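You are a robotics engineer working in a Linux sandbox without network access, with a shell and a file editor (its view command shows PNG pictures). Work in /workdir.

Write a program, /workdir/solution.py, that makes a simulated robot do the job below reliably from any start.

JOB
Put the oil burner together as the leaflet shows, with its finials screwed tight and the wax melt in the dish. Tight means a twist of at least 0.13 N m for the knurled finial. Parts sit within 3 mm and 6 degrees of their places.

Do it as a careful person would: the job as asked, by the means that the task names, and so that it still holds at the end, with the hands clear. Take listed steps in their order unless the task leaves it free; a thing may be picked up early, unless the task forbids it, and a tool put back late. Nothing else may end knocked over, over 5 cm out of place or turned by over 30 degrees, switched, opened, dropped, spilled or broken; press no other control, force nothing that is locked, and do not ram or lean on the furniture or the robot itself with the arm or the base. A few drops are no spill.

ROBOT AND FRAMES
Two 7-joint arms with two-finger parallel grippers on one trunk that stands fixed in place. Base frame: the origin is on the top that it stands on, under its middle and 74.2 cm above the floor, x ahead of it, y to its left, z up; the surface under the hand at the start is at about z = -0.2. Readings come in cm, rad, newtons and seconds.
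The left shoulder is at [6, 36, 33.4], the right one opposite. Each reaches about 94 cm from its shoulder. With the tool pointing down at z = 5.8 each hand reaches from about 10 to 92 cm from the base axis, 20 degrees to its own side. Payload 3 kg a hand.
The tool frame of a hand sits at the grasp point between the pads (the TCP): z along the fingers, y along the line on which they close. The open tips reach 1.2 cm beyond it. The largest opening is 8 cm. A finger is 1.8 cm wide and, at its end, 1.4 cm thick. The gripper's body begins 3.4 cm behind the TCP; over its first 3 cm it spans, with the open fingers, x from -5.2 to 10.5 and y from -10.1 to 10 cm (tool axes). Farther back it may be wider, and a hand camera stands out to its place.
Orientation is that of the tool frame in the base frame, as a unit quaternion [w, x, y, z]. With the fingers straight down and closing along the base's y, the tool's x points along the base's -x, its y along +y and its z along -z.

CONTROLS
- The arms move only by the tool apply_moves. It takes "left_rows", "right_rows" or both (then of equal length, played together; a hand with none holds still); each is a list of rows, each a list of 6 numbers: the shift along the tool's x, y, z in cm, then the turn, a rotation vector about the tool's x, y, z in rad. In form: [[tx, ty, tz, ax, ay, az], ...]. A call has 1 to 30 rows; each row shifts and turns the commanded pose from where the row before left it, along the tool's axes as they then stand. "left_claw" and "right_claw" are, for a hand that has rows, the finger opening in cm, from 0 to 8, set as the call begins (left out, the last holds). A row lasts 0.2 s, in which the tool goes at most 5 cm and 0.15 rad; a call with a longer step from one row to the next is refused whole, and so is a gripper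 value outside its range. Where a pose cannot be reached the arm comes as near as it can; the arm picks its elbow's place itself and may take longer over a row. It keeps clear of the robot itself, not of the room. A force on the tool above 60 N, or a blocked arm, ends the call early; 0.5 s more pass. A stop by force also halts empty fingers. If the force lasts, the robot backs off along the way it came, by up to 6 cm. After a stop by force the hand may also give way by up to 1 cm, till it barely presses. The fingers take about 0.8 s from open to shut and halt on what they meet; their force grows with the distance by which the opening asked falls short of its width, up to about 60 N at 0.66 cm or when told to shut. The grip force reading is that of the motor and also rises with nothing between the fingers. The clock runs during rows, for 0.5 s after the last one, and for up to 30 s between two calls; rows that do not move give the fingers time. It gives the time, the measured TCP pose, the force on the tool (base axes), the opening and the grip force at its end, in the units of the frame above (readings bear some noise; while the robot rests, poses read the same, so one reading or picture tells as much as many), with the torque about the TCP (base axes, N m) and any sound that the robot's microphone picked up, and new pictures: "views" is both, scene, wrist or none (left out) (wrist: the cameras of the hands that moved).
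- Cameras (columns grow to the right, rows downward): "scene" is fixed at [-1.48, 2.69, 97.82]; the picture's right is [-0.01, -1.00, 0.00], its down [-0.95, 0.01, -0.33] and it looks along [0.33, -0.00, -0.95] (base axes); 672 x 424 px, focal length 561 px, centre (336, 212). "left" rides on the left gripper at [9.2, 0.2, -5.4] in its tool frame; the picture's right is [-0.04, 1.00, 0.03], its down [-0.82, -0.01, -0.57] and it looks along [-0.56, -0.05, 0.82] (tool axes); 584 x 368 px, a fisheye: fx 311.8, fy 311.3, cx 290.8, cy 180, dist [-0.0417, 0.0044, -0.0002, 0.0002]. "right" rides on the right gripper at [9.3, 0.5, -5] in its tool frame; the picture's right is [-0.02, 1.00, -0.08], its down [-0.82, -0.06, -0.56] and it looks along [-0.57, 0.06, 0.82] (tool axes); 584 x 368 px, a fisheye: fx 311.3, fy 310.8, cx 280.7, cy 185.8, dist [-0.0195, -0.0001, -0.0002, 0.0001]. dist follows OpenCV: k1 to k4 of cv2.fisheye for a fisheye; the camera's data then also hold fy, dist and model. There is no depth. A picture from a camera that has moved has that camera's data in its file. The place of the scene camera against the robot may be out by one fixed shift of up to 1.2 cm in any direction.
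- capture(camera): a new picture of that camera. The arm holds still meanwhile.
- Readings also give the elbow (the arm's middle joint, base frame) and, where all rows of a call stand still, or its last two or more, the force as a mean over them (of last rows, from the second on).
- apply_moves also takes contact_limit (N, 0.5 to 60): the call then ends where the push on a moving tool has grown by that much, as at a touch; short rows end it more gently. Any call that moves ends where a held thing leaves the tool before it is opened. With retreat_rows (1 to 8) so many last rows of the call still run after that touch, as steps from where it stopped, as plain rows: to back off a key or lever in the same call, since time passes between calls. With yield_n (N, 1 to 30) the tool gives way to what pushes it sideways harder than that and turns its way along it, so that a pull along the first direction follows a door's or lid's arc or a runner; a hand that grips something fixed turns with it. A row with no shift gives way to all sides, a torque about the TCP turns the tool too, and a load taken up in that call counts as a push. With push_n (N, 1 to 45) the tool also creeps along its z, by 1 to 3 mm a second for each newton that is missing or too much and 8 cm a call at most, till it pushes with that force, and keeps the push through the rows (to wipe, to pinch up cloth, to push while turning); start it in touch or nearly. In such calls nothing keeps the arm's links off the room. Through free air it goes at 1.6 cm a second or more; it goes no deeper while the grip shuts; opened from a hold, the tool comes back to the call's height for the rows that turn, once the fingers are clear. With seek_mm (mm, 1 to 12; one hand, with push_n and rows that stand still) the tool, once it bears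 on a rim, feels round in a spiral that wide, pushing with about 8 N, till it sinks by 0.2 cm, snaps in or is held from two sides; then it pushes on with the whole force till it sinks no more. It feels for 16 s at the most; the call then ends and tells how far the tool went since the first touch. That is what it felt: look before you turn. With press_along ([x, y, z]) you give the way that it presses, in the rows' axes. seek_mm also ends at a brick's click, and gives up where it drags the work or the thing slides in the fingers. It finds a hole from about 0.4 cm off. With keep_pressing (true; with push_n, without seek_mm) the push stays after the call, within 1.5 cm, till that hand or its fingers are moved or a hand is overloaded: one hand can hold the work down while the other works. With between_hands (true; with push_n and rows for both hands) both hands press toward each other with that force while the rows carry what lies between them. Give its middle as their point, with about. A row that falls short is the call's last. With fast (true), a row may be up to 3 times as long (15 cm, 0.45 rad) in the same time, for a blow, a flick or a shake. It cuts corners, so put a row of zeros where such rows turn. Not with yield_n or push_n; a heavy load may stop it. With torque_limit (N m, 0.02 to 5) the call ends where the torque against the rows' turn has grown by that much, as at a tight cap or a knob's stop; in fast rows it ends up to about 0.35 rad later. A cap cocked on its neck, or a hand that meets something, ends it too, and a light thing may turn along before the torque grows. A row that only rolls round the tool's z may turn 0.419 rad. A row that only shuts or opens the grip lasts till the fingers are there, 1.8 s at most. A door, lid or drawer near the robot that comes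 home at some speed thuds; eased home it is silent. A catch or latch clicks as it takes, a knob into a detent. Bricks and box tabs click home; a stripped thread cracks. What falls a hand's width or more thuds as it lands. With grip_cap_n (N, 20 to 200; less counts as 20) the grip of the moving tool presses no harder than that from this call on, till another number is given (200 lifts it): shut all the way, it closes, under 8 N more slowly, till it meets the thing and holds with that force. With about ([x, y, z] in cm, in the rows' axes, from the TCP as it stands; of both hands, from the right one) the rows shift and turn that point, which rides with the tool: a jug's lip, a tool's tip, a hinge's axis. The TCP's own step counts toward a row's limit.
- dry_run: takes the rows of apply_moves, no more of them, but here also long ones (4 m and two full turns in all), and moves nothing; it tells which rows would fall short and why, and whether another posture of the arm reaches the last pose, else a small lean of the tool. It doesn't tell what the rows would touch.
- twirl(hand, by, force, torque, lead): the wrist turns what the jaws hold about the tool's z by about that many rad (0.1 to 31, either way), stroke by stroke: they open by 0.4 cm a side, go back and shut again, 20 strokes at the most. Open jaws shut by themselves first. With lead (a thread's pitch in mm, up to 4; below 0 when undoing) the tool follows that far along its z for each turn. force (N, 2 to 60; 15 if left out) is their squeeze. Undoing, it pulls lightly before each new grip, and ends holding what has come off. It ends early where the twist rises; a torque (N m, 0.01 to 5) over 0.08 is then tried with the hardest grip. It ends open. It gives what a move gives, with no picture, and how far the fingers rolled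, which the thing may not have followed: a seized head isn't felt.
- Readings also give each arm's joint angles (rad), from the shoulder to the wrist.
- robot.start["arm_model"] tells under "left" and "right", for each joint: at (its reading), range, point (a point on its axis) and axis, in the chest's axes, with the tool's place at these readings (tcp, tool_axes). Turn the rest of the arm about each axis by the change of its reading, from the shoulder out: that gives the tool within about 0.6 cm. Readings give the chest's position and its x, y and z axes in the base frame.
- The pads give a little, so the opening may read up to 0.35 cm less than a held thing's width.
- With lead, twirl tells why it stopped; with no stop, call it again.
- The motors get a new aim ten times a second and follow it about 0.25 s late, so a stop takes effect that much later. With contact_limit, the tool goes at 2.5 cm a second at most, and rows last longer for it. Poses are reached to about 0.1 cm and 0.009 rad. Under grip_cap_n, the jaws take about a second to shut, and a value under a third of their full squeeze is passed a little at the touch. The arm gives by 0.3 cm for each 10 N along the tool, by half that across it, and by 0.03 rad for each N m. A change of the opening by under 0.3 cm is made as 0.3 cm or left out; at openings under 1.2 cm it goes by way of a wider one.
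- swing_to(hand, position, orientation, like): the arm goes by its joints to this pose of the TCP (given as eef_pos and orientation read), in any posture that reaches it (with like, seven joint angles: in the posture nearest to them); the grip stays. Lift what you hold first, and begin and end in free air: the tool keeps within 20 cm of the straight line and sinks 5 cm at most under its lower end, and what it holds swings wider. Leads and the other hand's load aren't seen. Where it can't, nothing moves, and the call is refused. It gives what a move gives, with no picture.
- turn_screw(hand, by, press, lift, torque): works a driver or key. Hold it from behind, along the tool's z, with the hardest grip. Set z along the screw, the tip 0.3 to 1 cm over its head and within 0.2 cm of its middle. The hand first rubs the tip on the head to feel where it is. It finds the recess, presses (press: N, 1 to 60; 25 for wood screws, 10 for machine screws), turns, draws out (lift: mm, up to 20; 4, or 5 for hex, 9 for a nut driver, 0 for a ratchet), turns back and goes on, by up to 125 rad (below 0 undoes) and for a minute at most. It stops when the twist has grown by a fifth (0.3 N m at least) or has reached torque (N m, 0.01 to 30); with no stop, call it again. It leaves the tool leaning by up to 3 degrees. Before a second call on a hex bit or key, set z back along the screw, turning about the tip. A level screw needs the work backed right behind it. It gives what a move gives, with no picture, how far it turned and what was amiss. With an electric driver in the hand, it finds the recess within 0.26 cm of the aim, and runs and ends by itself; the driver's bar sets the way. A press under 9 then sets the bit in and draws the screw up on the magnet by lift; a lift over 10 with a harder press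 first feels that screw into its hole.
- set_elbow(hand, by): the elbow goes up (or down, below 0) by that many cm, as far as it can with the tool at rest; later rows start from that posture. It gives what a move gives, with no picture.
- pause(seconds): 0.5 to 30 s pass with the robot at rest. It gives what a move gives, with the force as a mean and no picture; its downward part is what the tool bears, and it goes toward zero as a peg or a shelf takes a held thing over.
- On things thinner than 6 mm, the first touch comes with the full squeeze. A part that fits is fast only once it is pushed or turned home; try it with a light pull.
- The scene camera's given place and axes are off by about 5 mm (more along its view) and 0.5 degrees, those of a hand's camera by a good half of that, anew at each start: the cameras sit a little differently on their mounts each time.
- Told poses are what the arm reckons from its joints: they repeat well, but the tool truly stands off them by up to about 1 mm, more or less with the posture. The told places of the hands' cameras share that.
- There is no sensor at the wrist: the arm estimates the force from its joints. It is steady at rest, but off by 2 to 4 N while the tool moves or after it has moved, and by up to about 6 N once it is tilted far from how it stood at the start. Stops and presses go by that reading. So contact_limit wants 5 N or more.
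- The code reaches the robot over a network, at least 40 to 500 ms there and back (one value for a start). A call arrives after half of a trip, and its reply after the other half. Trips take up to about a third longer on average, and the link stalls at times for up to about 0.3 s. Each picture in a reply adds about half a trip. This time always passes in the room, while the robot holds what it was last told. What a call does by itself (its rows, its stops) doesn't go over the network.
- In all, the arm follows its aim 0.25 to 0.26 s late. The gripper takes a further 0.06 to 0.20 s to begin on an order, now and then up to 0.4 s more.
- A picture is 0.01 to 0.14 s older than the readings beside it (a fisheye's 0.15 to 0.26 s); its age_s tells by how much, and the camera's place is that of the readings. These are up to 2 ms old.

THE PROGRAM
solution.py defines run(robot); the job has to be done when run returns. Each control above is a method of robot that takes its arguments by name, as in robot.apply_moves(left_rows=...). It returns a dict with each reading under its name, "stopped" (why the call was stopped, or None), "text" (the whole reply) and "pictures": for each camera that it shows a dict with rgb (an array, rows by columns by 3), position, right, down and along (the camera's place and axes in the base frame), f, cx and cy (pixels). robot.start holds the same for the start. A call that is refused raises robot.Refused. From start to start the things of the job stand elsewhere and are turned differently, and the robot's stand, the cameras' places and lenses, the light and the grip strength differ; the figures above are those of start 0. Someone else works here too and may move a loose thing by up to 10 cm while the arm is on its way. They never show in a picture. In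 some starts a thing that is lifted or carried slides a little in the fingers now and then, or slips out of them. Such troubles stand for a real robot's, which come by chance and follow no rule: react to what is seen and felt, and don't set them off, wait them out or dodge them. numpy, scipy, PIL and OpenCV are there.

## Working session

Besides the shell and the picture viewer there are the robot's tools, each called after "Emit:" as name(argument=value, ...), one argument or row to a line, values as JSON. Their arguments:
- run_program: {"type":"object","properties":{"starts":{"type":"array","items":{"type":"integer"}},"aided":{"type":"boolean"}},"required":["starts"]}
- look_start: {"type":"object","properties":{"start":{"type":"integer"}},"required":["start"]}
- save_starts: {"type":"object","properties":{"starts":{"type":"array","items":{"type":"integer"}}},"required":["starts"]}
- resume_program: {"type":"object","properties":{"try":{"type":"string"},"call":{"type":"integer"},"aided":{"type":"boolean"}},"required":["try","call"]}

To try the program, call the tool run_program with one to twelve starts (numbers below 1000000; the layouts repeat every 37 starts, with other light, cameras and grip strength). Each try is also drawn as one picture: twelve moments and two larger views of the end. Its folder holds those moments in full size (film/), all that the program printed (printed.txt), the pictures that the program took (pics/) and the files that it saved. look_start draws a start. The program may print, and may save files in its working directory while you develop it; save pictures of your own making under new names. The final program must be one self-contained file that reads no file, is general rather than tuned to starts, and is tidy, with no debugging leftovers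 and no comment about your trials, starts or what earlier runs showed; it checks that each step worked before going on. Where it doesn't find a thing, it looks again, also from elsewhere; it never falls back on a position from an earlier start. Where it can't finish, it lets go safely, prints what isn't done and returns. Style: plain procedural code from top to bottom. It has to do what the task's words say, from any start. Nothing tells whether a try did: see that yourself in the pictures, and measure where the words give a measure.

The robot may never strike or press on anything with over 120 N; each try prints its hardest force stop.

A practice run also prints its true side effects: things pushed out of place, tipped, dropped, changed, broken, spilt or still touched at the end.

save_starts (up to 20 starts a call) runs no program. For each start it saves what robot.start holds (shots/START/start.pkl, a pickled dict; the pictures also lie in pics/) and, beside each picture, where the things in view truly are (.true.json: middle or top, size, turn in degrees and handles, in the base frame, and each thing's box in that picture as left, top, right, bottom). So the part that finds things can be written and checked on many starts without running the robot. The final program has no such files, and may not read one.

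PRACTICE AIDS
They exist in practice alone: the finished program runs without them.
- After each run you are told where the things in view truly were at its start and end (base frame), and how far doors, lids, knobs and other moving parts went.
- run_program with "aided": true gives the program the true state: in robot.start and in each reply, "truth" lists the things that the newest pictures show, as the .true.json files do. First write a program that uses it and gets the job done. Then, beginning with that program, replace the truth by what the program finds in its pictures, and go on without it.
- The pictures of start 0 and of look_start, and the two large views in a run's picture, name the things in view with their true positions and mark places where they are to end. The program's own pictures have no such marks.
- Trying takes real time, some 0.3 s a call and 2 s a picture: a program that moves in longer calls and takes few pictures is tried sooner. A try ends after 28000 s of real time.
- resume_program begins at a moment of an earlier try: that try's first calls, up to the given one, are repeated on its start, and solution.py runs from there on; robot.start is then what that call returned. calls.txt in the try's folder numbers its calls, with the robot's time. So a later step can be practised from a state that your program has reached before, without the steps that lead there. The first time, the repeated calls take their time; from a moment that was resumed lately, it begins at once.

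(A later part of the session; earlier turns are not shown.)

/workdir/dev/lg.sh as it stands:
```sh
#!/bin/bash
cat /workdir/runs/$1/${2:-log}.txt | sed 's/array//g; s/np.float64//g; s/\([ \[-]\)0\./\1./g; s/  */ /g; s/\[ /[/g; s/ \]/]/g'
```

Emit:
run_program(
  starts=[31,35,36,41,50,72,73,39,53,54],
  aided=true,
)

```text
start 31: the program ran to its end; ended at 1091 s after 544 calls; force stops 0; side effects: none; picture: runs/027_start31/film.png
truly, at the start (base frame, cm): candle cup middle [23.9, -16.2, 1.0], turned -96.0 degrees; glass wind shield middle [27.7, -37.7, 1.9], turned -92.0 degrees; brass dish ring middle [36.7, 20.0, 1.3], turned 79.0 degrees; wooden column middle [24.1, 15.4, 3.8], turned 113.0 degrees; wooden column middle [22.1, 21.3, 3.8], turned 167.0 degrees; wooden column middle [26.6, 25.8, 3.8], turned -45.0 degrees; ceramic dish middle [42.4, -28.4, 1.1], turned 49.0 degrees; lavender wax melt middle [37.3, -9.8, 1.0], turned -120.0 degrees; knurled finial middle [41.9, -5.9, 1.2], turned -61.0 degrees; knurled finial middle [32.6, -15.5, 1.2], turned 48.0 degrees; knurled finial middle [41.6, -0.9, 1.2], turned -98.0 degrees; oil burner leaflet middle [57.7, 0.6, 12.5], turned -86.0 degrees; blue t-shirt middle [43.8, 47.6, 2.0], its own corners (two of the hem, then the upper outer ends) [[37.6, 49.5, -0.6], [40.3, 40.7, -0.6], [43.2, 37.9, -0.7], [39.6, 55.9, -0.7]], the middle of its top edge [53.8, 45.3, -0.6], 20% lying open; laundry detergent middle [56.7, -43.4, 13.5], turned 121.0 degrees; spray bottle trigger middle [80.0, 43.7, 32.7], turned to -0.0 degrees (shut 0.0, open 20.0); wrapped toilet roll middle [24.4, 48.6, 4.2], turned -11.0 degrees
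truly, at the end (base frame, cm): candle cup middle [28.0, 0.9, 2.5], turned -136.0 degrees; pink tea light middle [28.0, 0.9, 3.6], turned 105.0 degrees; glass wind shield middle [28.0, 1.0, 4.4], turned -105.0 degrees; brass dish ring middle [27.4, 0.0, 9.2], turned 149.0 degrees; wooden column middle [32.6, 0.8, 5.3], turned 122.0 degrees; wooden column middle [25.6, -3.1, 5.3], turned 145.0 degrees; wooden column middle [25.7, 4.9, 5.3], turned -96.0 degrees; ceramic dish middle [27.9, 0.8, 9.7], turned -83.0 degrees; lavender wax melt middle [28.0, 0.8, 10.7], turned -61.0 degrees; knurled finial middle [25.6, -3.1, 10.5], turned 78.0 degrees; knurled finial middle [32.6, 0.8, 10.5], turned 142.0 degrees; knurled finial middle [25.7, 4.9, 10.5], turned 36.0 degrees; marble burner base middle [28.0, 0.9, 5.2], turned -91.0 degrees; green work board middle [31.4, 0.9, 0.3], turned -91.0 degrees; oil burner leaflet middle [57.7, 0.6, 12.5], turned -86.0 degrees; blue t-shirt middle [43.8, 47.6, 2.0], its own corners (two of the hem, then the upper outer ends) [[37.6, 49.5, -0.6], [40.3, 40.7, -0.6], [43.2, 37.9, -0.7], [39.6, 55.9, -0.7]], the middle of its top edge [53.8, 45.3, -0.6], 20% lying open
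truly, parts that move: spray bottle trigger turns from 0 (shut) to 20 (open) degrees: -0 at the start, -0 to -0 on the way, -0 at the end; clothes peg jaw turns from 0 (shut) to 21 (open) degrees: -0 at the start, -0 to -0 on the way, -0 at the end
fitted 12 clock 1091.1 cpu 59

start 35: the program ran to its end; ended at 1140 s after 588 calls; force stops 0; side effects: none; picture: runs/027_start35/film.png
truly, at the start (base frame, cm): candle cup middle [13.2, -10.7, 0.1], turned 177.0 degrees; pink tea light middle [10.4, -21.9, 0.1], turned 83.0 degrees; glass wind shield middle [18.4, -37.3, 1.9], turned 70.0 degrees; brass dish ring middle [37.8, 20.1, 1.3], turned 96.0 degrees; wooden column middle [25.5, 15.9, 3.7], turned 143.0 degrees; wooden column middle [26.9, 19.0, 3.7], turned 94.0 degrees; wooden column middle [25.2, 25.5, 3.7], turned 123.0 degrees; ceramic dish middle [34.4, -10.3, 1.1], turned -8.0 degrees; lavender wax melt middle [44.1, -25.6, 1.0], turned 65.0 degrees; knurled finial middle [22.9, -35.1, 0.3], turned -42.0 degrees; knurled finial middle [42.9, -31.8, 0.3], turned -85.0 degrees; knurled finial middle [37.2, -35.2, 0.3], turned 50.0 degrees; laundry detergent middle [55.2, -45.1, 13.6], turned -13.0 degrees; clothes peg middle [90.6, -17.9, 10.8], turned 144.0 degrees; spray bottle middle [85.7, 41.5, 23.8], turned -67.0 degrees; clothes peg jaw middle [91.2, -17.2, 10.8], turned to -0.0 degrees (shut 0.0, open 21.0)
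truly, at the end (base frame, cm): brass dish ring middle [29.8, -0.3, 9.0], turned 153.0 degrees; wooden column middle [34.7, 0.7, 5.2], turned 52.0 degrees; ceramic dish middle [30.3, 0.6, 9.5], turned -1.0 degrees; lavender wax melt middle [30.3, 0.6, 10.4], turned 88.0 degrees; knurled finial middle [28.2, -3.4, 10.2], turned 127.0 degrees; knurled finial middle [34.7, 0.8, 10.2], turned 99.0 degrees; knurled finial middle [27.8, 4.3, 10.2], turned -115.0 degrees; marble burner base middle [30.3, 0.6, 5.1], turned -87.0 degrees; green work board middle [33.6, 0.8, 0.4], turned -87.0 degrees; oil burner leaflet middle [58.9, 1.9, 12.5], turned -87.0 degrees; blue t-shirt middle [42.8, 48.2, 2.0], its own corners (two of the hem, then the upper outer ends) [[36.4, 49.7, -0.6], [39.7, 41.2, -0.6], [42.8, 38.6, -0.6], [38.0, 56.2, -0.6]], the middle of its top edge [52.8, 46.7, -0.6], 20% lying open
truly, parts that move: clothes peg jaw turns from 0 (shut) to 21 (open) degrees: -0 at the start, -0 to -0 on the way, -0 at the end
shield: the arm does not reach the shield this way
fitted 12 clock 1140.0 cpu 61

start 36: the program ran to its end; ended at 989 s after 563 calls; force stops 0; side effects: none; picture: runs/027_start36/film.png
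truly, at the start (base frame, cm): candle cup middle [23.4, -18.4, 1.4], turned 123.0 degrees; pink tea light middle [12.9, -10.2, 0.5], turned -159.0 degrees; glass wind shield middle [16.6, -43.6, 2.3], turned 163.0 degrees; brass dish ring middle [39.7, 13.7, 1.7], turned -88.0 degrees; wooden column middle [27.5, 8.0, 4.0], turned -163.0 degrees; wooden column middle [27.7, 15.5, 4.0], turned 150.0 degrees; wooden column middle [27.5, 20.4, 4.0], turned -79.0 degrees; ceramic dish middle [35.8, -23.0, 1.5], turned -148.0 degrees; lavender wax melt middle [43.7, -28.0, 1.4], turned -175.0 degrees; knurled finial middle [39.9, -14.4, 1.6], turned 23.0 degrees; knurled finial middle [24.0, -31.1, 1.6], turned 75.0 degrees; knurled finial middle [41.3, -24.0, 1.6], turned 171.0 degrees; oil burner leaflet middle [60.9, -6.1, 13.0], turned -88.0 degrees; green work board middle [34.1, -4.7, 0.8], turned -92.0 degrees; marble burner base middle [30.9, -4.6, 5.4], turned -92.0 degrees; spray bottle middle [91.5, 37.4, 24.2], turned -21.0 degrees
truly, at the end (base frame, cm): candle cup middle [30.9, -4.7, 2.9], turned 100.0 degrees; glass wind shield middle [30.9, -4.6, 4.6], turned 164.0 degrees; brass dish ring middle [31.8, -4.7, 9.2], turned -91.0 degrees; wooden column middle [35.3, -4.7, 5.5], turned -143.0 degrees; wooden column middle [28.8, -0.8, 5.5], turned -159.0 degrees; ceramic dish middle [30.9, -4.7, 9.7], turned -119.0 degrees; lavender wax melt middle [30.8, -4.7, 10.6], turned -95.0 degrees; knurled finial middle [35.2, -4.7, 10.4], turned 151.0 degrees; knurled finial middle [28.6, -8.4, 10.4], turned -149.0 degrees; knurled finial middle [28.7, -0.8, 10.4], turned -72.0 degrees; marble burner base middle [30.9, -4.6, 5.4], turned -91.0 degrees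; green work board middle [34.1, -4.7, 0.8], turned -92.0 degrees; oil burner leaflet middle [60.9, -6.1, 13.0], turned -88.0 degrees
shield: there is no clear way for the arm
fitted 12 clock 989.3 cpu 69

start 41: the program ran to its end; ended at 1954 s after 999 calls; force stops 0; side effects: none; picture: runs/027_start41/film.png
truly, at the start (base frame, cm): candle cup middle [20.7, -9.1, 1.7], turned -164.0 degrees; pink tea light middle [14.7, -0.4, 0.8], turned 97.0 degrees; glass wind shield middle [35.5, -29.6, 2.6], turned -141.0 degrees; brass dish ring middle [34.4, 26.5, 2.0], turned -85.0 degrees; wooden column middle [23.1, 21.4, 4.4], turned -137.0 degrees; wooden column middle [25.0, 23.6, 4.4], turned 118.0 degrees; wooden column middle [22.5, 32.1, 4.4], turned 98.0 degrees; ceramic dish middle [19.4, -32.5, 1.0], turned -125.0 degrees; lavender wax melt middle [42.3, 7.2, 1.7], turned 7.0 degrees; knurled finial middle [15.4, -18.7, 1.0], turned -70.0 degrees; knurled finial middle [42.7, -7.2, 1.9], turned 113.0 degrees; knurled finial middle [52.2, -13.5, 1.0], turned -171.0 degrees; oil burner leaflet middle [58.5, 12.0, 13.3], turned -85.0 degrees; light bulb middle [61.7, -19.0, 5.2], turned -177.0 degrees; blue t-shirt middle [40.3, 55.0, 2.8], its own corners (two of the hem, then the upper outer ends) [[33.9, 56.5, 0.2], [37.2, 47.9, 0.2], [40.3, 45.3, 0.1], [35.5, 63.0, 0.1]], the middle of its top edge [50.4, 53.4, 0.2], 20% lying open; spray bottle trigger middle [85.5, 47.1, 33.5], turned to -0.0 degrees (shut 0.0, open 20.0)
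truly, at the end (base frame, cm): candle cup middle [27.8, 7.4, 3.2], turned 149.0 degrees; pink tea light middle [27.8, 7.4, 4.2], turned 109.0 degrees; glass wind shield middle [27.8, 7.5, 5.0], turned -132.0 degrees; brass dish ring middle [28.7, 7.5, 9.7], turned -88.0 degrees; wooden column middle [25.3, 11.2, 5.9], turned -150.0 degrees; wooden column middle [32.2, 7.6, 5.9], turned 90.0 degrees; wooden column middle [25.7, 3.5, 5.9], turned 21.0 degrees; ceramic dish middle [19.4, -32.5, 1.0], turned -125.0 degrees; lavender wax melt middle [42.4, 7.2, 1.7], turned 7.0 degrees; knurled finial middle [25.4, 11.2, 10.9], turned -155.0 degrees; knurled finial middle [32.2, 7.6, 10.9], turned 55.0 degrees; knurled finial middle [52.2, -13.5, 1.0], turned -171.0 degrees; light bulb middle [61.7, -19.0, 5.2], turned -177.0 degrees; oil burner leaflet middle [58.5, 12.0, 13.3], turned -85.0 degrees; blue t-shirt middle [40.3, 55.0, 2.8], its own corners (two of the hem, then the upper outer ends) [[33.9, 56.5, 0.2], [37.2, 47.9, 0.2], [40.3, 45.3, 0.1], [35.5, 63.0, 0.1]], the middle of its top edge [50.4, 53.4, 0.2], 20% lying open; green work board middle [31.0, 7.6, 1.1], turned -87.0 degrees
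truly, parts that move: spray bottle trigger turns from 0 (shut) to 20 (open) degrees: -0 at the start, -0 to -0 on the way, -0 at the end; clothes peg jaw turns from 0 (shut) to 21 (open) degrees: -0 at the start, -0 to -0 on the way, -0 at the end
shield: the shield slipped out of the fingers
column: the column is no longer where it was
finial: the finial slipped out of the fingers
finial: there is no grasp of the finial
Stopped: the finial could not be fitted. Not done: finial, dish, melt
fitted 9 clock 1954.0 cpu 434

start 50: the program ran to its end; ended at 1051 s after 590 calls; force stops 0; side effects: none; picture: runs/027_start50/film.png
truly, at the start (base frame, cm): candle cup middle [8.0, -4.4, 0.1], turned -86.0 degrees; pink tea light middle [24.9, -16.2, 0.9], turned 175.0 degrees; glass wind shield middle [42.7, -15.2, 2.8], turned -108.0 degrees; brass dish ring middle [42.6, 23.8, 1.3], turned -87.0 degrees; wooden column middle [29.5, 18.5, 3.8], turned -115.0 degrees; wooden column middle [28.8, 25.1, 3.8], turned -30.0 degrees; wooden column middle [31.9, 31.0, 3.8], turned 93.0 degrees; ceramic dish middle [22.9, -33.0, 0.3], turned -177.0 degrees; lavender wax melt middle [43.8, 0.7, 1.0], turned 165.0 degrees; knurled finial middle [14.0, -19.7, 0.3], turned -65.0 degrees; knurled finial middle [39.2, -29.8, 0.3], turned 139.0 degrees; knurled finial middle [39.6, -19.3, 1.2], turned -156.0 degrees; oil burner leaflet middle [61.7, 4.3, 12.5], turned -94.0 degrees; blue t-shirt middle [52.1, 49.7, 2.0], its own corners (two of the hem, then the upper outer ends) [[46.1, 52.2, -0.6], [47.9, 43.2, -0.6], [50.6, 40.1, -0.7], [48.7, 58.3, -0.7]], the middle of its top edge [61.8, 46.5, -0.6], 20% lying open; green work board middle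 [35.5, 4.3, 0.4], turned -96.0 degrees; marble burner base middle [32.0, 4.7, 5.3], turned -96.0 degrees
truly, at the end (base frame, cm): pink tea light middle [32.1, 4.8, 3.6], turned 119.0 degrees; glass wind shield middle [32.0, 4.8, 4.4], turned -153.0 degrees; brass dish ring middle [32.9, 4.7, 9.4], turned -96.0 degrees; wooden column middle [36.6, 4.3, 5.4], turned -119.0 degrees; wooden column middle [30.1, 9.0, 5.4], turned -16.0 degrees; wooden column middle [29.2, 0.9, 5.4], turned 26.0 degrees; ceramic dish middle [32.0, 4.8, 9.9], turned -90.0 degrees; lavender wax melt middle [32.0, 4.8, 10.9], turned 159.0 degrees; knurled finial middle [29.2, 1.0, 10.7], turned 162.0 degrees; knurled finial middle [30.1, 9.0, 10.7], turned 60.0 degrees; knurled finial middle [36.7, 4.3, 10.7], turned 149.0 degrees; marble burner base middle [32.0, 4.8, 5.3], turned -96.0 degrees; green work board middle [35.5, 4.4, 0.4], turned -96.0 degrees; oil burner leaflet middle [61.7, 4.3, 12.5], turned -94.0 degrees; blue t-shirt middle [52.1, 49.7, 2.0], its own corners (two of the hem, then the upper outer ends) [[46.1, 52.2, -0.6], [47.9, 43.2, -0.6], [50.6, 40.1, -0.7], [48.7, 58.3, -0.7]], the middle of its top edge [61.8, 46.5, -0.6], 20% lying open
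truly, parts that move: clothes peg jaw turns from 0 (shut) to 21 (open) degrees: -0 at the start, -0 to -0 on the way, -0 at the end
fitted 12 clock 1050.6 cpu 52

start 72: the program ran to its end; ended at 1050 s after 608 calls; force stops 0; side effects: none; picture: runs/027_start72/film.png
truly, at the start (base frame, cm): candle cup middle [13.2, -10.7, 0.1], turned 177.0 degrees; pink tea light middle [10.4, -21.9, 0.1], turned 83.0 degrees; glass wind shield middle [18.3, -37.2, 1.9], turned 71.0 degrees; brass dish ring middle [37.8, 20.1, 1.3], turned 96.0 degrees; wooden column middle [25.5, 15.9, 3.7], turned 143.0 degrees; wooden column middle [26.9, 19.0, 3.7], turned 94.0 degrees; wooden column middle [25.2, 25.5, 3.7], turned 123.0 degrees; ceramic dish middle [34.4, -10.3, 1.1], turned -8.0 degrees; lavender wax melt middle [44.1, -25.6, 1.0], turned 65.0 degrees; knurled finial middle [22.9, -35.1, 0.3], turned -42.0 degrees; knurled finial middle [42.9, -31.8, 0.3], turned -85.0 degrees; knurled finial middle [37.2, -35.2, 0.3], turned 50.0 degrees; blue t-shirt middle [42.8, 48.2, 2.0], its own corners (two of the hem, then the upper outer ends) [[36.4, 49.7, -0.6], [39.7, 41.2, -0.6], [42.8, 38.6, -0.6], [38.0, 56.2, -0.6]], the middle of its top edge [52.8, 46.7, -0.6], 20% lying open
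truly, at the end (base frame, cm): candle cup middle [30.2, 0.8, 2.5], turned -168.0 degrees; pink tea light middle [30.2, 0.8, 3.5], turned 49.0 degrees; glass wind shield middle [30.2, 0.8, 4.3], turned -134.0 degrees; brass dish ring middle [29.7, -0.1, 9.0], turned 153.0 degrees; wooden column middle [27.8, 4.6, 5.2], turned 127.0 degrees; wooden column middle [34.7, 1.0, 5.2], turned 67.0 degrees; wooden column middle [28.1, -3.2, 5.2], turned 60.0 degrees; ceramic dish middle [30.2, 0.9, 9.5], turned -65.0 degrees; lavender wax melt middle [30.3, 0.9, 10.4], turned 158.0 degrees; knurled finial middle [28.1, -3.2, 10.2], turned 148.0 degrees; knurled finial middle [34.7, 1.0, 10.2], turned 128.0 degrees; knurled finial middle [27.8, 4.6, 10.2], turned -105.0 degrees; marble burner base middle [30.2, 0.8, 5.1], turned -87.0 degrees; green work board middle [33.6, 0.9, 0.4], turned -87.0 degrees; oil burner leaflet middle [58.9, 1.9, 12.5], turned -87.0 degrees; blue t-shirt middle [42.8, 48.2, 2.0], its own corners (two of the hem, then the upper outer ends) [[36.4, 49.7, -0.6], [39.7, 41.2, -0.6], [42.8, 38.6, -0.6], [38.0, 56.2, -0.6]], the middle of its top edge [52.8, 46.7, -0.6], 20% lying open
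cup: the fingers missed the cup
fitted 12 clock 1049.8 cpu 62

start 73: the program ran to its end; ended at 470 s after 259 calls; force stops 0; side effects: none; picture: runs/027_start73/film.png
truly, at the start (base frame, cm): candle cup middle [23.4, -18.4, 1.4], turned 123.0 degrees; pink tea light middle [12.9, -10.2, 0.5], turned -159.0 degrees; glass wind shield middle [16.6, -43.6, 2.3], turned 163.0 degrees; brass dish ring middle [39.7, 13.7, 1.7], turned -88.0 degrees; wooden column middle [27.5, 8.0, 4.0], turned -163.0 degrees; wooden column middle [27.6, 15.5, 4.0], turned 150.0 degrees; wooden column middle [27.5, 20.4, 4.0], turned -79.0 degrees; ceramic dish middle [35.9, -23.0, 1.5], turned -148.0 degrees; lavender wax melt middle [43.7, -28.0, 1.4], turned -174.0 degrees; knurled finial middle [39.9, -14.4, 1.6], turned 23.0 degrees; knurled finial middle [24.0, -31.1, 1.6], turned 75.0 degrees; knurled finial middle [41.3, -24.0, 1.6], turned 171.0 degrees; spray bottle middle [91.5, 37.4, 24.2], turned -21.0 degrees; blue t-shirt middle [46.9, 41.9, 2.5], its own corners (two of the hem, then the upper outer ends) [[40.7, 43.8, -0.1], [43.3, 35.0, -0.1], [46.2, 32.2, -0.2], [42.7, 50.2, -0.2]], the middle of its top edge [56.8, 39.5, -0.1], 20% lying open; oil burner leaflet middle [60.9, -6.1, 13.0], turned -88.0 degrees; wash powder box middle [42.5, -54.3, 8.2], turned -56.0 degrees
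truly, at the end (base frame, cm): candle cup middle [30.9, -4.6, 2.9], turned 102.0 degrees; pink tea light middle [30.9, -4.6, 3.8], turned 120.0 degrees; glass wind shield middle [14.4, -51.1, 2.3], turned 163.0 degrees; brass dish ring middle [39.7, 13.7, 1.7], turned -88.0 degrees; wooden column middle [27.5, 8.0, 4.0], turned -163.0 degrees; wooden column middle [27.6, 15.5, 4.0], turned 150.0 degrees; wooden column middle [27.5, 20.4, 4.0], turned -79.0 degrees; ceramic dish middle [35.9, -23.0, 1.5], turned -148.0 degrees; lavender wax melt middle [43.7, -28.0, 1.4], turned -174.0 degrees; knurled finial middle [39.9, -14.4, 1.6], turned 23.0 degrees; knurled finial middle [24.0, -31.1, 1.6], turned 75.0 degrees; knurled finial middle [41.3, -24.0, 1.6], turned 171.0 degrees; wash powder box middle [42.5, -54.3, 8.2], turned -56.0 degrees
shield: there is no clear way for the arm
shield: the arm does not reach the shield this way
Stopped: the shield could not be fitted. Not done: shield, column, column, column, ring, finial, finial, finial, dish, melt
fitted 2 clock 469.7 cpu 51

start 39: the program ran to its end; ended at 1060 s after 610 calls; force stops 0; side effects: none; picture: runs/027_start39/film.png
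truly, at the start (base frame, cm): candle cup middle [14.2, 7.4, 0.3], turned -7.0 degrees; pink tea light middle [17.6, -21.8, 0.9], turned 152.0 degrees; glass wind shield middle [41.1, 7.3, 3.0], turned 22.0 degrees; brass dish ring middle [36.3, 19.7, 1.5], turned 88.0 degrees; wooden column middle [24.2, 14.9, 4.0], turned -121.0 degrees; wooden column middle [25.0, 19.0, 4.0], turned -88.0 degrees; wooden column middle [26.1, 25.0, 4.0], turned -34.0 degrees; ceramic dish middle [31.8, -13.4, 1.3], turned 70.0 degrees; lavender wax melt middle [40.7, -27.1, 1.2], turned -131.0 degrees; knurled finial middle [38.2, -36.1, 0.5], turned -88.0 degrees; knurled finial middle [31.0, -37.2, 0.5], turned -59.0 degrees; knurled finial middle [21.1, -28.3, 1.4], turned 133.0 degrees; clothes peg middle [85.7, -24.7, 10.9], turned 111.0 degrees; clothes peg jaw middle [86.6, -24.5, 10.9], turned to -0.0 degrees (shut 0.0, open 21.0); clothes peg jaw middle [84.3, -33.1, 10.9], turned to -0.0 degrees (shut 0.0, open 21.0); clothes peg middle [84.0, -34.0, 10.9], turned 163.0 degrees
truly, at the end (base frame, cm): glass wind shield middle [27.8, 0.3, 4.6], turned -26.0 degrees; brass dish ring middle [27.2, 1.2, 9.5], turned 30.0 degrees; wooden column middle [32.4, 0.3, 5.6], turned 180.0 degrees; wooden column middle [25.4, 4.4, 5.6], turned 152.0 degrees; wooden column middle [25.4, -3.7, 5.6], turned 6.0 degrees; ceramic dish middle [27.8, 0.4, 10.1], turned 140.0 degrees; lavender wax melt middle [27.8, 0.3, 11.0], turned -120.0 degrees; knurled finial middle [32.4, 0.3, 10.8], turned 129.0 degrees; knurled finial middle [25.4, 4.4, 10.8], turned 179.0 degrees; knurled finial middle [25.3, -3.7, 10.8], turned -34.0 degrees; marble burner base middle [27.7, 0.3, 5.5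], turned -90.0 degrees; green work board middle [31.2, 0.2, 0.5], turned -90.0 degrees; oil burner leaflet middle [58.4, 3.8, 12.7], turned -87.0 degrees; blue t-shirt middle [43.0, 47.0, 2.2], its own corners (two of the hem, then the upper outer ends) [[36.7, 48.8, -0.4], [39.5, 40.1, -0.4], [42.5, 37.4, -0.5], [38.6, 55.3, -0.5]], the middle of its top edge [53.0, 44.9, -0.4], 20% lying open
truly, parts that move: clothes peg jaw turns from 0 (shut) to 21 (open) degrees: -0 at the start, -0 to -0 on the way, -0 at the end; clothes peg jaw turns from 0 (shut) to 21 (open) degrees: -0 at the start, -0 to -0 on the way, -0 at the end; spray bottle trigger turns from 0 (shut) to 20 (open) degrees: -0 at the start, -0 to -0 on the way, -0 at the end
finial: the hand met something on its way
fitted 12 clock 1060.3 cpu 64

start 53: the program ran to its end; ended at 1413 s after 758 calls; force stops 0; side effects: none; picture: runs/027_start53/film.png
truly, at the start (base frame, cm): candle cup middle [14.1, -0.4, 0.8], turned 26.0 degrees; pink tea light middle [26.5, -22.2, 1.6], turned 63.0 degrees; glass wind shield middle [42.2, -21.5, 3.4], turned 44.0 degrees; brass dish ring middle [36.9, 10.1, 1.9], turned 82.0 degrees; wooden column middle [24.2, 4.8, 4.4], turned 72.0 degrees; wooden column middle [25.6, 8.1, 4.4], turned 160.0 degrees; wooden column middle [25.3, 14.2, 4.4], turned 156.0 degrees; ceramic dish middle [49.1, -36.7, 0.9], turned 104.0 degrees; lavender wax melt middle [29.8, -46.1, 0.8], turned -179.0 degrees; knurled finial middle [45.9, -10.2, 0.8], turned 70.0 degrees; knurled finial middle [36.3, -40.9, 0.8], turned -1.0 degrees; knurled finial middle [36.8, -2.4, 1.8], turned -47.0 degrees; oil burner leaflet middle [58.5, -9.6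, 13.2], turned -95.0 degrees; blue t-shirt middle [45.0, 37.5, 2.7], its own corners (two of the hem, then the upper outer ends) [[38.8, 39.7, 0.1], [41.1, 30.8, 0.1], [43.9, 27.9, 0.0], [41.1, 46.0, 0.0]], the middle of its top edge [54.8, 34.8, 0.1], 20% lying open; spray bottle middle [80.6, 27.5, 24.4], turned -69.0 degrees; cleanser dispenser middle [52.2, -57.4, 8.8], turned -105.0 degrees
truly, at the end (base frame, cm): glass wind shield middle [27.1, -8.4, 4.9], turned -82.0 degrees; brass dish ring middle [26.7, -7.5, 9.7], turned 27.0 degrees; wooden column middle [31.6, -8.7, 5.9], turned 39.0 degrees; wooden column middle [24.6, -12.2, 5.9], turned 134.0 degrees; wooden column middle [25.2, -4.4, 5.9], turned 142.0 degrees; ceramic dish middle [27.2, -8.4, 10.2], turned 121.0 degrees; lavender wax melt middle [27.2, -8.4, 11.1], turned -108.0 degrees; knurled finial middle [24.7, -12.2, 10.9], turned -70.0 degrees; knurled finial middle [25.1, -4.4, 10.9], turned 148.0 degrees; knurled finial middle [31.7, -8.7, 10.9], turned -92.0 degrees; marble burner base middle [27.2, -8.4, 5.8], turned -94.0 degrees; green work board middle [30.5, -8.6, 1.0], turned -94.0 degrees; oil burner leaflet middle [58.5, -9.6, 13.2], turned -95.0 degrees
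tea light: the arm does not reach the tea light this way
column: the column slipped out of the fingers
finial: the finial is no longer where it was
fitted 12 clock 1412.8 cpu 85

start 54: the program ran to its end; ended at 1024 s after 602 calls; force stops 0; side effects: none; picture: runs/027_start54/film.png
truly, at the start (base frame, cm): candle cup middle [12.0, 8.6, 0.7], turned 92.0 degrees; pink tea light middle [19.7, -7.8, 1.3], turned 78.0 degrees; glass wind shield middle [47.9, -22.8, 2.4], turned -28.0 degrees; brass dish ring middle [35.9, 34.2, 1.8], turned -109.0 degrees; wooden column middle [24.2, 27.3, 4.2], turned 74.0 degrees; wooden column middle [23.3, 33.7, 4.2], turned -142.0 degrees; wooden column middle [22.1, 36.8, 4.2], turned 141.0 degrees; ceramic dish middle [32.5, -10.9, 1.7], turned -123.0 degrees; lavender wax melt middle [37.0, -22.5, 0.7], turned -2.0 degrees; knurled finial middle [18.4, -22.0, 0.9], turned 74.0 degrees; knurled finial middle [33.2, 2.7, 1.7], turned 35.0 degrees; knurled finial middle [38.4, 7.6, 1.7], turned 88.0 degrees; oil burner leaflet middle [56.0, 19.1, 13.2], turned -91.0 degrees; deodorant can middle [23.6, 58.9, 8.2], turned 65.0 degrees; cleanser dispenser middle [62.0, -17.3, 8.8], turned 36.0 degrees; blue t-shirt middle [41.4, 62.4, 2.7], its own corners (two of the hem, then the upper outer ends) [[35.0, 63.9, 0.1], [38.2, 55.3, 0.1], [41.3, 52.7, 0.0], [36.6, 70.4, 0.0]], the middle of its top edge [51.4, 60.7, 0.1], 20% lying open
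truly, at the end (base frame, cm): candle cup middle [28.5, 15.1, 3.0], turned 54.0 degrees; glass wind shield middle [28.5, 15.1, 4.8], turned -6.0 degrees; brass dish ring middle [29.4, 15.1, 9.4], turned -88.0 degrees; wooden column middle [32.8, 15.2, 5.7], turned -1.0 degrees; wooden column middle [26.1, 18.7, 5.7], turned -152.0 degrees; wooden column middle [26.4, 11.2, 5.7], turned -147.0 degrees; ceramic dish middle [28.4, 15.1, 9.9], turned -110.0 degrees; lavender wax melt middle [28.4, 15.1, 10.7], turned 51.0 degrees; knurled finial middle [26.4, 11.2, 10.6], turned 70.0 degrees; knurled finial middle [32.8, 15.2, 10.6], turned -3.0 degrees; knurled finial middle [26.2, 18.7, 10.6], turned 49.0 degrees; marble burner base middle [28.5, 15.0, 5.6], turned -88.0 degrees; green work board middle [31.7, 15.1, 1.0], turned -88.0 degrees; oil burner leaflet middle [56.0, 19.1, 13.2], turned -91.0 degrees; blue t-shirt middle [41.4, 62.4, 2.7], its own corners (two of the hem, then the upper outer ends) [[35.0, 63.9, 0.1], [38.2, 55.3, 0.1], [41.3, 52.7, 0.0], [36.6, 70.4, 0.0]], the middle of its top edge [51.4, 60.7, 0.1], 20% lying open; deodorant can middle [23.6, 58.9, 8.2], turned 65.0 degrees
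truly, parts that move: clothes peg jaw turns from 0 (shut) to 21 (open) degrees: -0 at the start, -0 to -0 on the way, -0 at the end
finial: the fingers missed the finial
finial: the arm does not reach the finial this way
fitted 12 clock 1024.3 cpu 72
```

```bash
cd /workdir/dev; ./lg.sh 027_start73 | sed -n '/SEAT.*tea/,$p' | cut -c1-230 | grep -v sight | head -30; ./lg.sh 027_start73 trace | tail -12 | cut -c1-220; echo; ./lg.sh 027_start72 | grep -B6 -A4 missed | cut -c1-200;  ./lg.sh 027_start54 | grep -B6 -A8 missed | cut -c1-200; ./lg.sh 027_start39 | grep -B7 -A4 'met some' | cut -c1-200; ./lg.sh 027_start41 | grep -B4 -A3 'no longer' | cut -c1-200; ./lg.sh 027_start53 | grep -B4 -A3 'no longer\|does not reach' | cut -c1-200
```

```text
158 SEAT #20 (True, ([.01, .01, -.04]), 'tea light[30.9 -4.6 3.76] t1 c0.52 e0.67 err[. . -.04] T0')
169 SETBACK travel there is no clear way for the arm
173 SETBACK travel there is no clear way for the arm
176 SETBACK travel there is no clear way for the arm
178 SETBACK travel there is no clear way for the arm
181 SETBACK travel there is no clear way for the arm
199 GRASP shield[14.37 -51.15 2.26] t0 c0.89 e0.62 err[-.03 -.05 -.04] T0 direct False room .78 tilt 30.00 cost 10.12
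199 SHORT l short: row 2, 3, 4 (row 2: the arm would meet the robot's body; short by 1.0 cm and .0 rad; another posture of the arm reaches the last pose)
199 SETBACK take_hold the arm does not reach the shield this way
218 GRASP shield[14.38 -51.14 2.26] t0 c0.86 e0.70 err[-.02 -.04 -.04] T0 direct False room .78 tilt 30.00 cost 18.09
218 SHORT l short: row 2, 3, 4 (row 2: the arm would meet the robot's body; short by 1.1 cm and .0 rad; another posture of the arm reaches the last pose)
218 SETBACK take_hold the arm does not reach the shield this way
237 GRASP shield[14.4 -51.15 2.26] t0 c0.85 e0.74 err[. -.05 -.04] T0 direct False room .78 tilt 30.00 cost 26.10
237 SHORT l short: row 2, 3, 4 (row 2: the arm would meet the robot's body; short by 1.0 cm and .0 rad; another posture of the arm reaches the last pose)
237 SETBACK take_hold the arm does not reach the shield this way
256 GRASP shield[14.37 -51.13 2.26] t0 c0.85 e0.71 err[-.03 -.03 -.04] T0 direct False room .80 tilt 30.00 cost 34.03
256 SHORT l short: row 2, 3, 4 (row 2: the arm would meet the robot's body; short by 1.1 cm and .0 rad; another posture of the arm reaches the last pose)
256 SETBACK take_hold the arm does not reach the shield this way
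275 GRASP shield[14.39 -51.13 2.26] t0 c0.86 e0.72 err[-.01 -.03 -.04] T0 direct False room .79 tilt 30.00 cost 42.04
275 SHORT l short: row 2, 3, 4 (row 2: the arm would meet the robot's body; short by 1.1 cm and .0 rad; another posture of the arm reaches the last pose)
275 SETBACK take_hold the arm does not reach the shield this way
294 GRASP shield[14.4 -51.15 2.26] t0 c0.85 e0.73 err[. -.05 -.04] T0 direct False room .78 tilt 30.00 cost 50.10
294 SHORT l short: row 2, 3, 4 (row 2: the arm would meet the robot's body; short by 1.1 cm and .0 rad; another posture of the arm reaches the last pose)
294 SETBACK take_hold the arm does not reach the shield this way
314 GRASP shield[14.38 -51.13 2.26] t0 c0.86 e0.75 err[-.02 -.03 -.04] T0 direct False room .79 tilt 30.00 cost 58.04
314 SHORT l short: row 2, 3, 4 (row 2: the arm would meet the robot's body; short by 1.1 cm and .0 rad; another posture of the arm reaches the last pose)
314 SETBACK take_hold the arm does not reach the shield this way
333 GRASP shield[14.38 -51.13 2.26] t0 c0.86 e0.72 err[-.02 -.03 -.04] T0 direct False room .80 tilt 30.00 cost 66.03
333 SHORT l short: row 2, 3, 4 (row 2: the arm would meet the robot's body; short by 1.2 cm and .0 rad; another posture of the arm reaches the last pose)
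333 SETBACK take_hold the arm does not reach the shield this way
164 437.3 travel/follow 3[-2.36 . 5.06 . . .] {} p[21.29 -46.48 12.52] q[-.17 -.16 .01 2.97 -.55 1.15 -.23] F[1.1 -1.2 -.5] M[-.01 .17 .1] g6.52 []
165 438.1 close_in/look 1[. . . . . .] {'views': 'wrist'} p[21.32 -46.47 12.55] q[-.17 -.17 .01 2.97 -.55 1.15 -.23] F[1.3 -1.3 -.5] M[-.06 .11 .15] g6.52 []
166 445.3 travel/follow 30[9.77 2.55 -.36 .2 -.29 -2.6] {} p[19.48 -51.98 16.57] q[.03 -.62 -.81 2.96 -.66 1.28 -3.14] F[1. -.4 .1] M[.03 .19 .28] g6.52 []
167 446.5 travel/follow 3[1.76 -. 6.57 . . .] {} p[17.73 -51.68 9.96] q[.08 -.35 -.97 3.02 -.73 .96 -3.14] F[.2 -1.4 -.1] M[.19 . .14] g6.52 []
168 447.3 close_in/look 1[. . . . . .] {'views': 'wrist'} p[17.77 -51.69 9.98] q[.08 -.35 -.97 3.02 -.74 .95 -3.13] F[.2 -1. .5] M[.04 -.03 .22] g6.52 []
169 455.1 travel/follow 30[-8.86 -3.02 -11.16 -.2 .29 2.61] {} p[23.4 -45.36 17.55] q[-.12 -.31 .04 2.91 -.45 1.33 -.31] F[1.7 -.8 -.9] M[.12 .32 .14] g6.52 []
170 456.4 travel/follow 3[-2.36 . 5.06 . . .] {} p[21.41 -46.54 12.52] q[-.16 -.16 .01 2.96 -.55 1.15 -.23] F[2.1 -.5 -1.2] M[.07 .23 .01] g6.52 []
171 457.2 close_in/look 1[. . . . . .] {'views': 'wrist'} p[21.38 -46.51 12.51] q[-.16 -.16 .01 2.96 -.55 1.15 -.23] F[1.4 -.4 -1.] M[-.01 .15 .02] g6.52 []
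172 464.4 travel/follow 30[9.74 2.55 -.33 .2 -.29 -2.61] {} p[19.43 -51.88 16.68] q[.03 -.63 -.81 2.96 -.66 1.29 -3.14] F[.4 -.6 .2] M[.04 -.03 .23] g6.52 []
173 465.6 travel/follow 3[1.76 -. 6.57 . . .] {} p[17.78 -51.65 10.03] q[.08 -.36 -.97 3.02 -.74 .96 -3.13] F[.1 -1. .5] M[.31 .08 .17] g6.52 []
174 466.4 close_in/look 1[. . . . . .] {'views': 'wrist'} p[17.75 -51.65 10.] q[.08 -.36 -.97 3.02 -.74 .96 -3.13] F[.4 -1.1 .6] M[.3 .16 .16] g6.52 []
175 469.7 run/leave 10[-4.78 -.02 -17.96 -. . -.] {} p[22.53 -52.48 28.05] q[.07 -.78 -.63 2.75 -.48 1.64 -3.16] F[-.6 -.6 .5] M[.04 .17 .03] g6.52 []

 column[25.41 15.98 3.68] t0 c0.72 e0.75 err[-.09 .08 -.02] T0 
 column[26.81 19.09 3.68] t0 c0.65 e0.68 err[-.09 .09 -.02] T0 
 shield[18.38 -37.11 1.89] t0 c0.69 e0.52 err[.08 .09 -.01] T0
74 sight #11 cup[13.14 -10.66 .1] t0 c0.89 e0.75 err[-.06 .04 -.] T0
85 sight #12 cup[13.18 -10.68 .1] t0 c0.83 e0.77 err[-.02 .02 -.] T0
85 GRASP cup[13.16 -10.67 .1] t0 c0.91 e0.74 err[-.04 .03 -.] T0 direct True room 1.50 tilt 10.00 cost .58
93 SETBACK take_hold the fingers missed the cup
101 sight #13 cup[8.69 -15.97 .1] t0 c0.84 e0.74 err[-.01 .13 -.] T0
111 sight #14 cup[8.62 -16.05 .1] t0 c0.89 e0.78 err[-.08 .05 -.] T0
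111 GRASP cup[8.64 -16.04 .1] t0 c0.90 e0.73 err[-.06 .06 -.] T0 direct False room 1.12 tilt 30.00 cost 4.78
117 held 4.12 cup[8.63 -16.04 .11] t0 c0.90 e0.73 err[.03 .06 .01] T0
707 SCREWED
708 base True [-.04 .05 .] .65
708 SEAT #60 (True, ([.01, .03, .02]), 'finial[26.08 18.79 10.49] t1 c0.60 e0.66 err[-.02 .09 -.11] T0')
716 sight #61 finial[18.33 -21.98 .87] t0 c0.84 e0.73 err[-.07 .02 -.03] T0
721 sight #62 finial[18.4 -22.05 .87] t0 c0.71 e0.70 err[-. -.05 -.03] T0
721 GRASP finial[18.34 -22.01 .87] t0 c0.89 e0.67 err[-.06 -.01 -.03] T0 direct False room 1.50 tilt 30.00 cost 4.40
728 SETBACK take_hold the fingers missed the finial
733 sight #63 finial[14.48 -28.05 .87] t0 c0.84 e0.72 err[-.02 .05 -.03] T0
743 sight #64 finial[14.31 -28.22 .87] t0 c0.85 e0.48 err[-.19 -.12 -.03] T0
743 GRASP finial[14.49 -28.05 .87] t0 c0.84 e0.58 err[-.01 .05 -.03] T0 direct False room .37 tilt 35.00 cost 13.58
743 SHORT l short: row 3 (row 3: joint 4, 7 at its end (1 is at the shoulder); short by .9 cm and .052 rad; no clear posture reaches the last pose from here; 
743 SETBACK take_hold the arm does not reach the finial this way
758 sight #65 finial[14.5 -28. .87] t0 c0.75 e0.65 err[-. .1 -.03] T0
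761 sight #66 finial[14.48 -28.04 .87] t0 c0.82 e0.60 err[-.02 .06 -.03] T0
761 GRASP finial[14.49 -28.01 .87] t0 c0.84 e0.63 err[-.01 .09 -.03] T0 direct False room .18 tilt 55.00 cost 14.80
784 SEAT #57 (True, ([. , . , -.02]), 'finial[25.43 4.42 10.77] t0 c0.62 e0.66 err[.03 .12 -.03] T0')
790 sight #58 finial[21.17 -28.11 1.36] t0 c0.66 e0.73 err[.07 .09 -.04] T0
794 sight #59 finial[21.03 -28.24 1.33] t19 c0.71 e0.71 err[-.07 -.04 -.07] T0
794 GRASP finial[21.1 -28.28 1.48] t20 c0.88 e0.68 err[-. -.08 .08] T0 direct False room 1.22 tilt 32.58 cost 7.75
797 stop [21.85 -25.96 5.61] [1.0, .7, -1.2] ['contact_limit'] []
798 stop [21.72 -26.23 5.29] [.9, 1.9, -.9] ['contact_limit'] []
799 stop [21.73 -26.23 5.29] [.9, 1.8, -.8] ['contact_limit'] []
799 SETBACK take_hold the hand met something on its way
803 sight #60 finial[21.14 -28.23 1.48] t20 c0.55 e0.57 err[.04 -.03 .08] T0
808 sight #61 finial[21.05 -28.16 1.36] t0 c0.58 e0.68 err[-.05 .04 -.04] T0
808 GRASP finial[21.05 -28.16 1.36] t0 c0.76 e0.69 err[-.05 .04 -.04] T0 direct False room 1.50 tilt 40.00 cost 5.17
815 held 1.89 finial[21.08 -28.21 1.35] t0 c0.76 e0.69 err[-.02 -.01 -.05] T0
254 base True [.01 .01 .] .70
254 SEAT #33 (True, ([-.01, .01, .02]), 'shield[27.73 7.38 4.89] t0 c-.07 e0.55 err[.03 -.02 -.11] T0')
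259 sight #34 column[23.21 21.36 4.33] t0 c0.84 e0.81 err[.11 -.04 -.07] T0
263 sight #35 None
263 SETBACK close_in the column is no longer where it was
290 stock #42 [27.73 7.38 2.25] .99 [-.25 -.21 -.34 -. . -.] 
 ring[33.5 26.33 2.09] t0 c0.82 e0.85 err[-.9 -.17 .09] T0 
 dish[19.49 -32.5 .94] t0 c0.95 e0.60 err[.09 -. -.06] T0 
121 sight #16 tea light[26.45 -22.21 1.49] t0 c0.48 e0.65 err[-.05 -.01 -.11] T0
124 sight #17 tea light[26.47 -22.27 1.49] t0 c0.46 e0.67 err[-.03 -.07 -.11] T0
124 GRASP tea light[26.49 -22.22 1.49] t0 c0.48 e0.65 err[-.01 -.02 -.11] T0 direct True room 1.50 tilt 10.00 cost 2.30
124 SHORT l short: row 3, 4 (row 3: the arm would meet the robot's body; short by 1.5 cm and .0 rad; another posture of the arm reaches the last pose)
124 SETBACK take_hold the arm does not reach the tea light this way
128 sight #18 tea light[26.46 -22.25 1.49] t0 c0.46 e0.64 err[-.04 -.05 -.11] T0
134 sight #19 tea light[26.44 -22.21 1.49] t0 c0.45 e0.66 err[-.06 -.01 -.11] T0
134 GRASP tea light[26.48 -22.22 1.49] t0 c0.48 e0.64 err[-.02 -.02 -.11] T0 direct True room 1.50 tilt 10.00 cost 3.38
--
643 SCREWED
644 base True [-.03 -.02 .] .63
644 SEAT #59 (True, ([. , -.01, .01]), 'finial[31.7 -8.66 10.89] t0 c0.34 e0.56 err[-. .04 -.01] T0')
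648 sight #60 None
648 SETBACK close_in the finial is no longer where it was
672 stock #67 [27.16 -8.36 2.19] 1.00 [-.34 -.06 .12 . . .] 
 dish[49.12 -36.7 .85] t0 c0.91 e0.64 err[.02 -. -.05] T0 
 melt[29.84 -46.06 .72] t0 c0.96 e0.84 err[.04 .04 -.08] T0 
```

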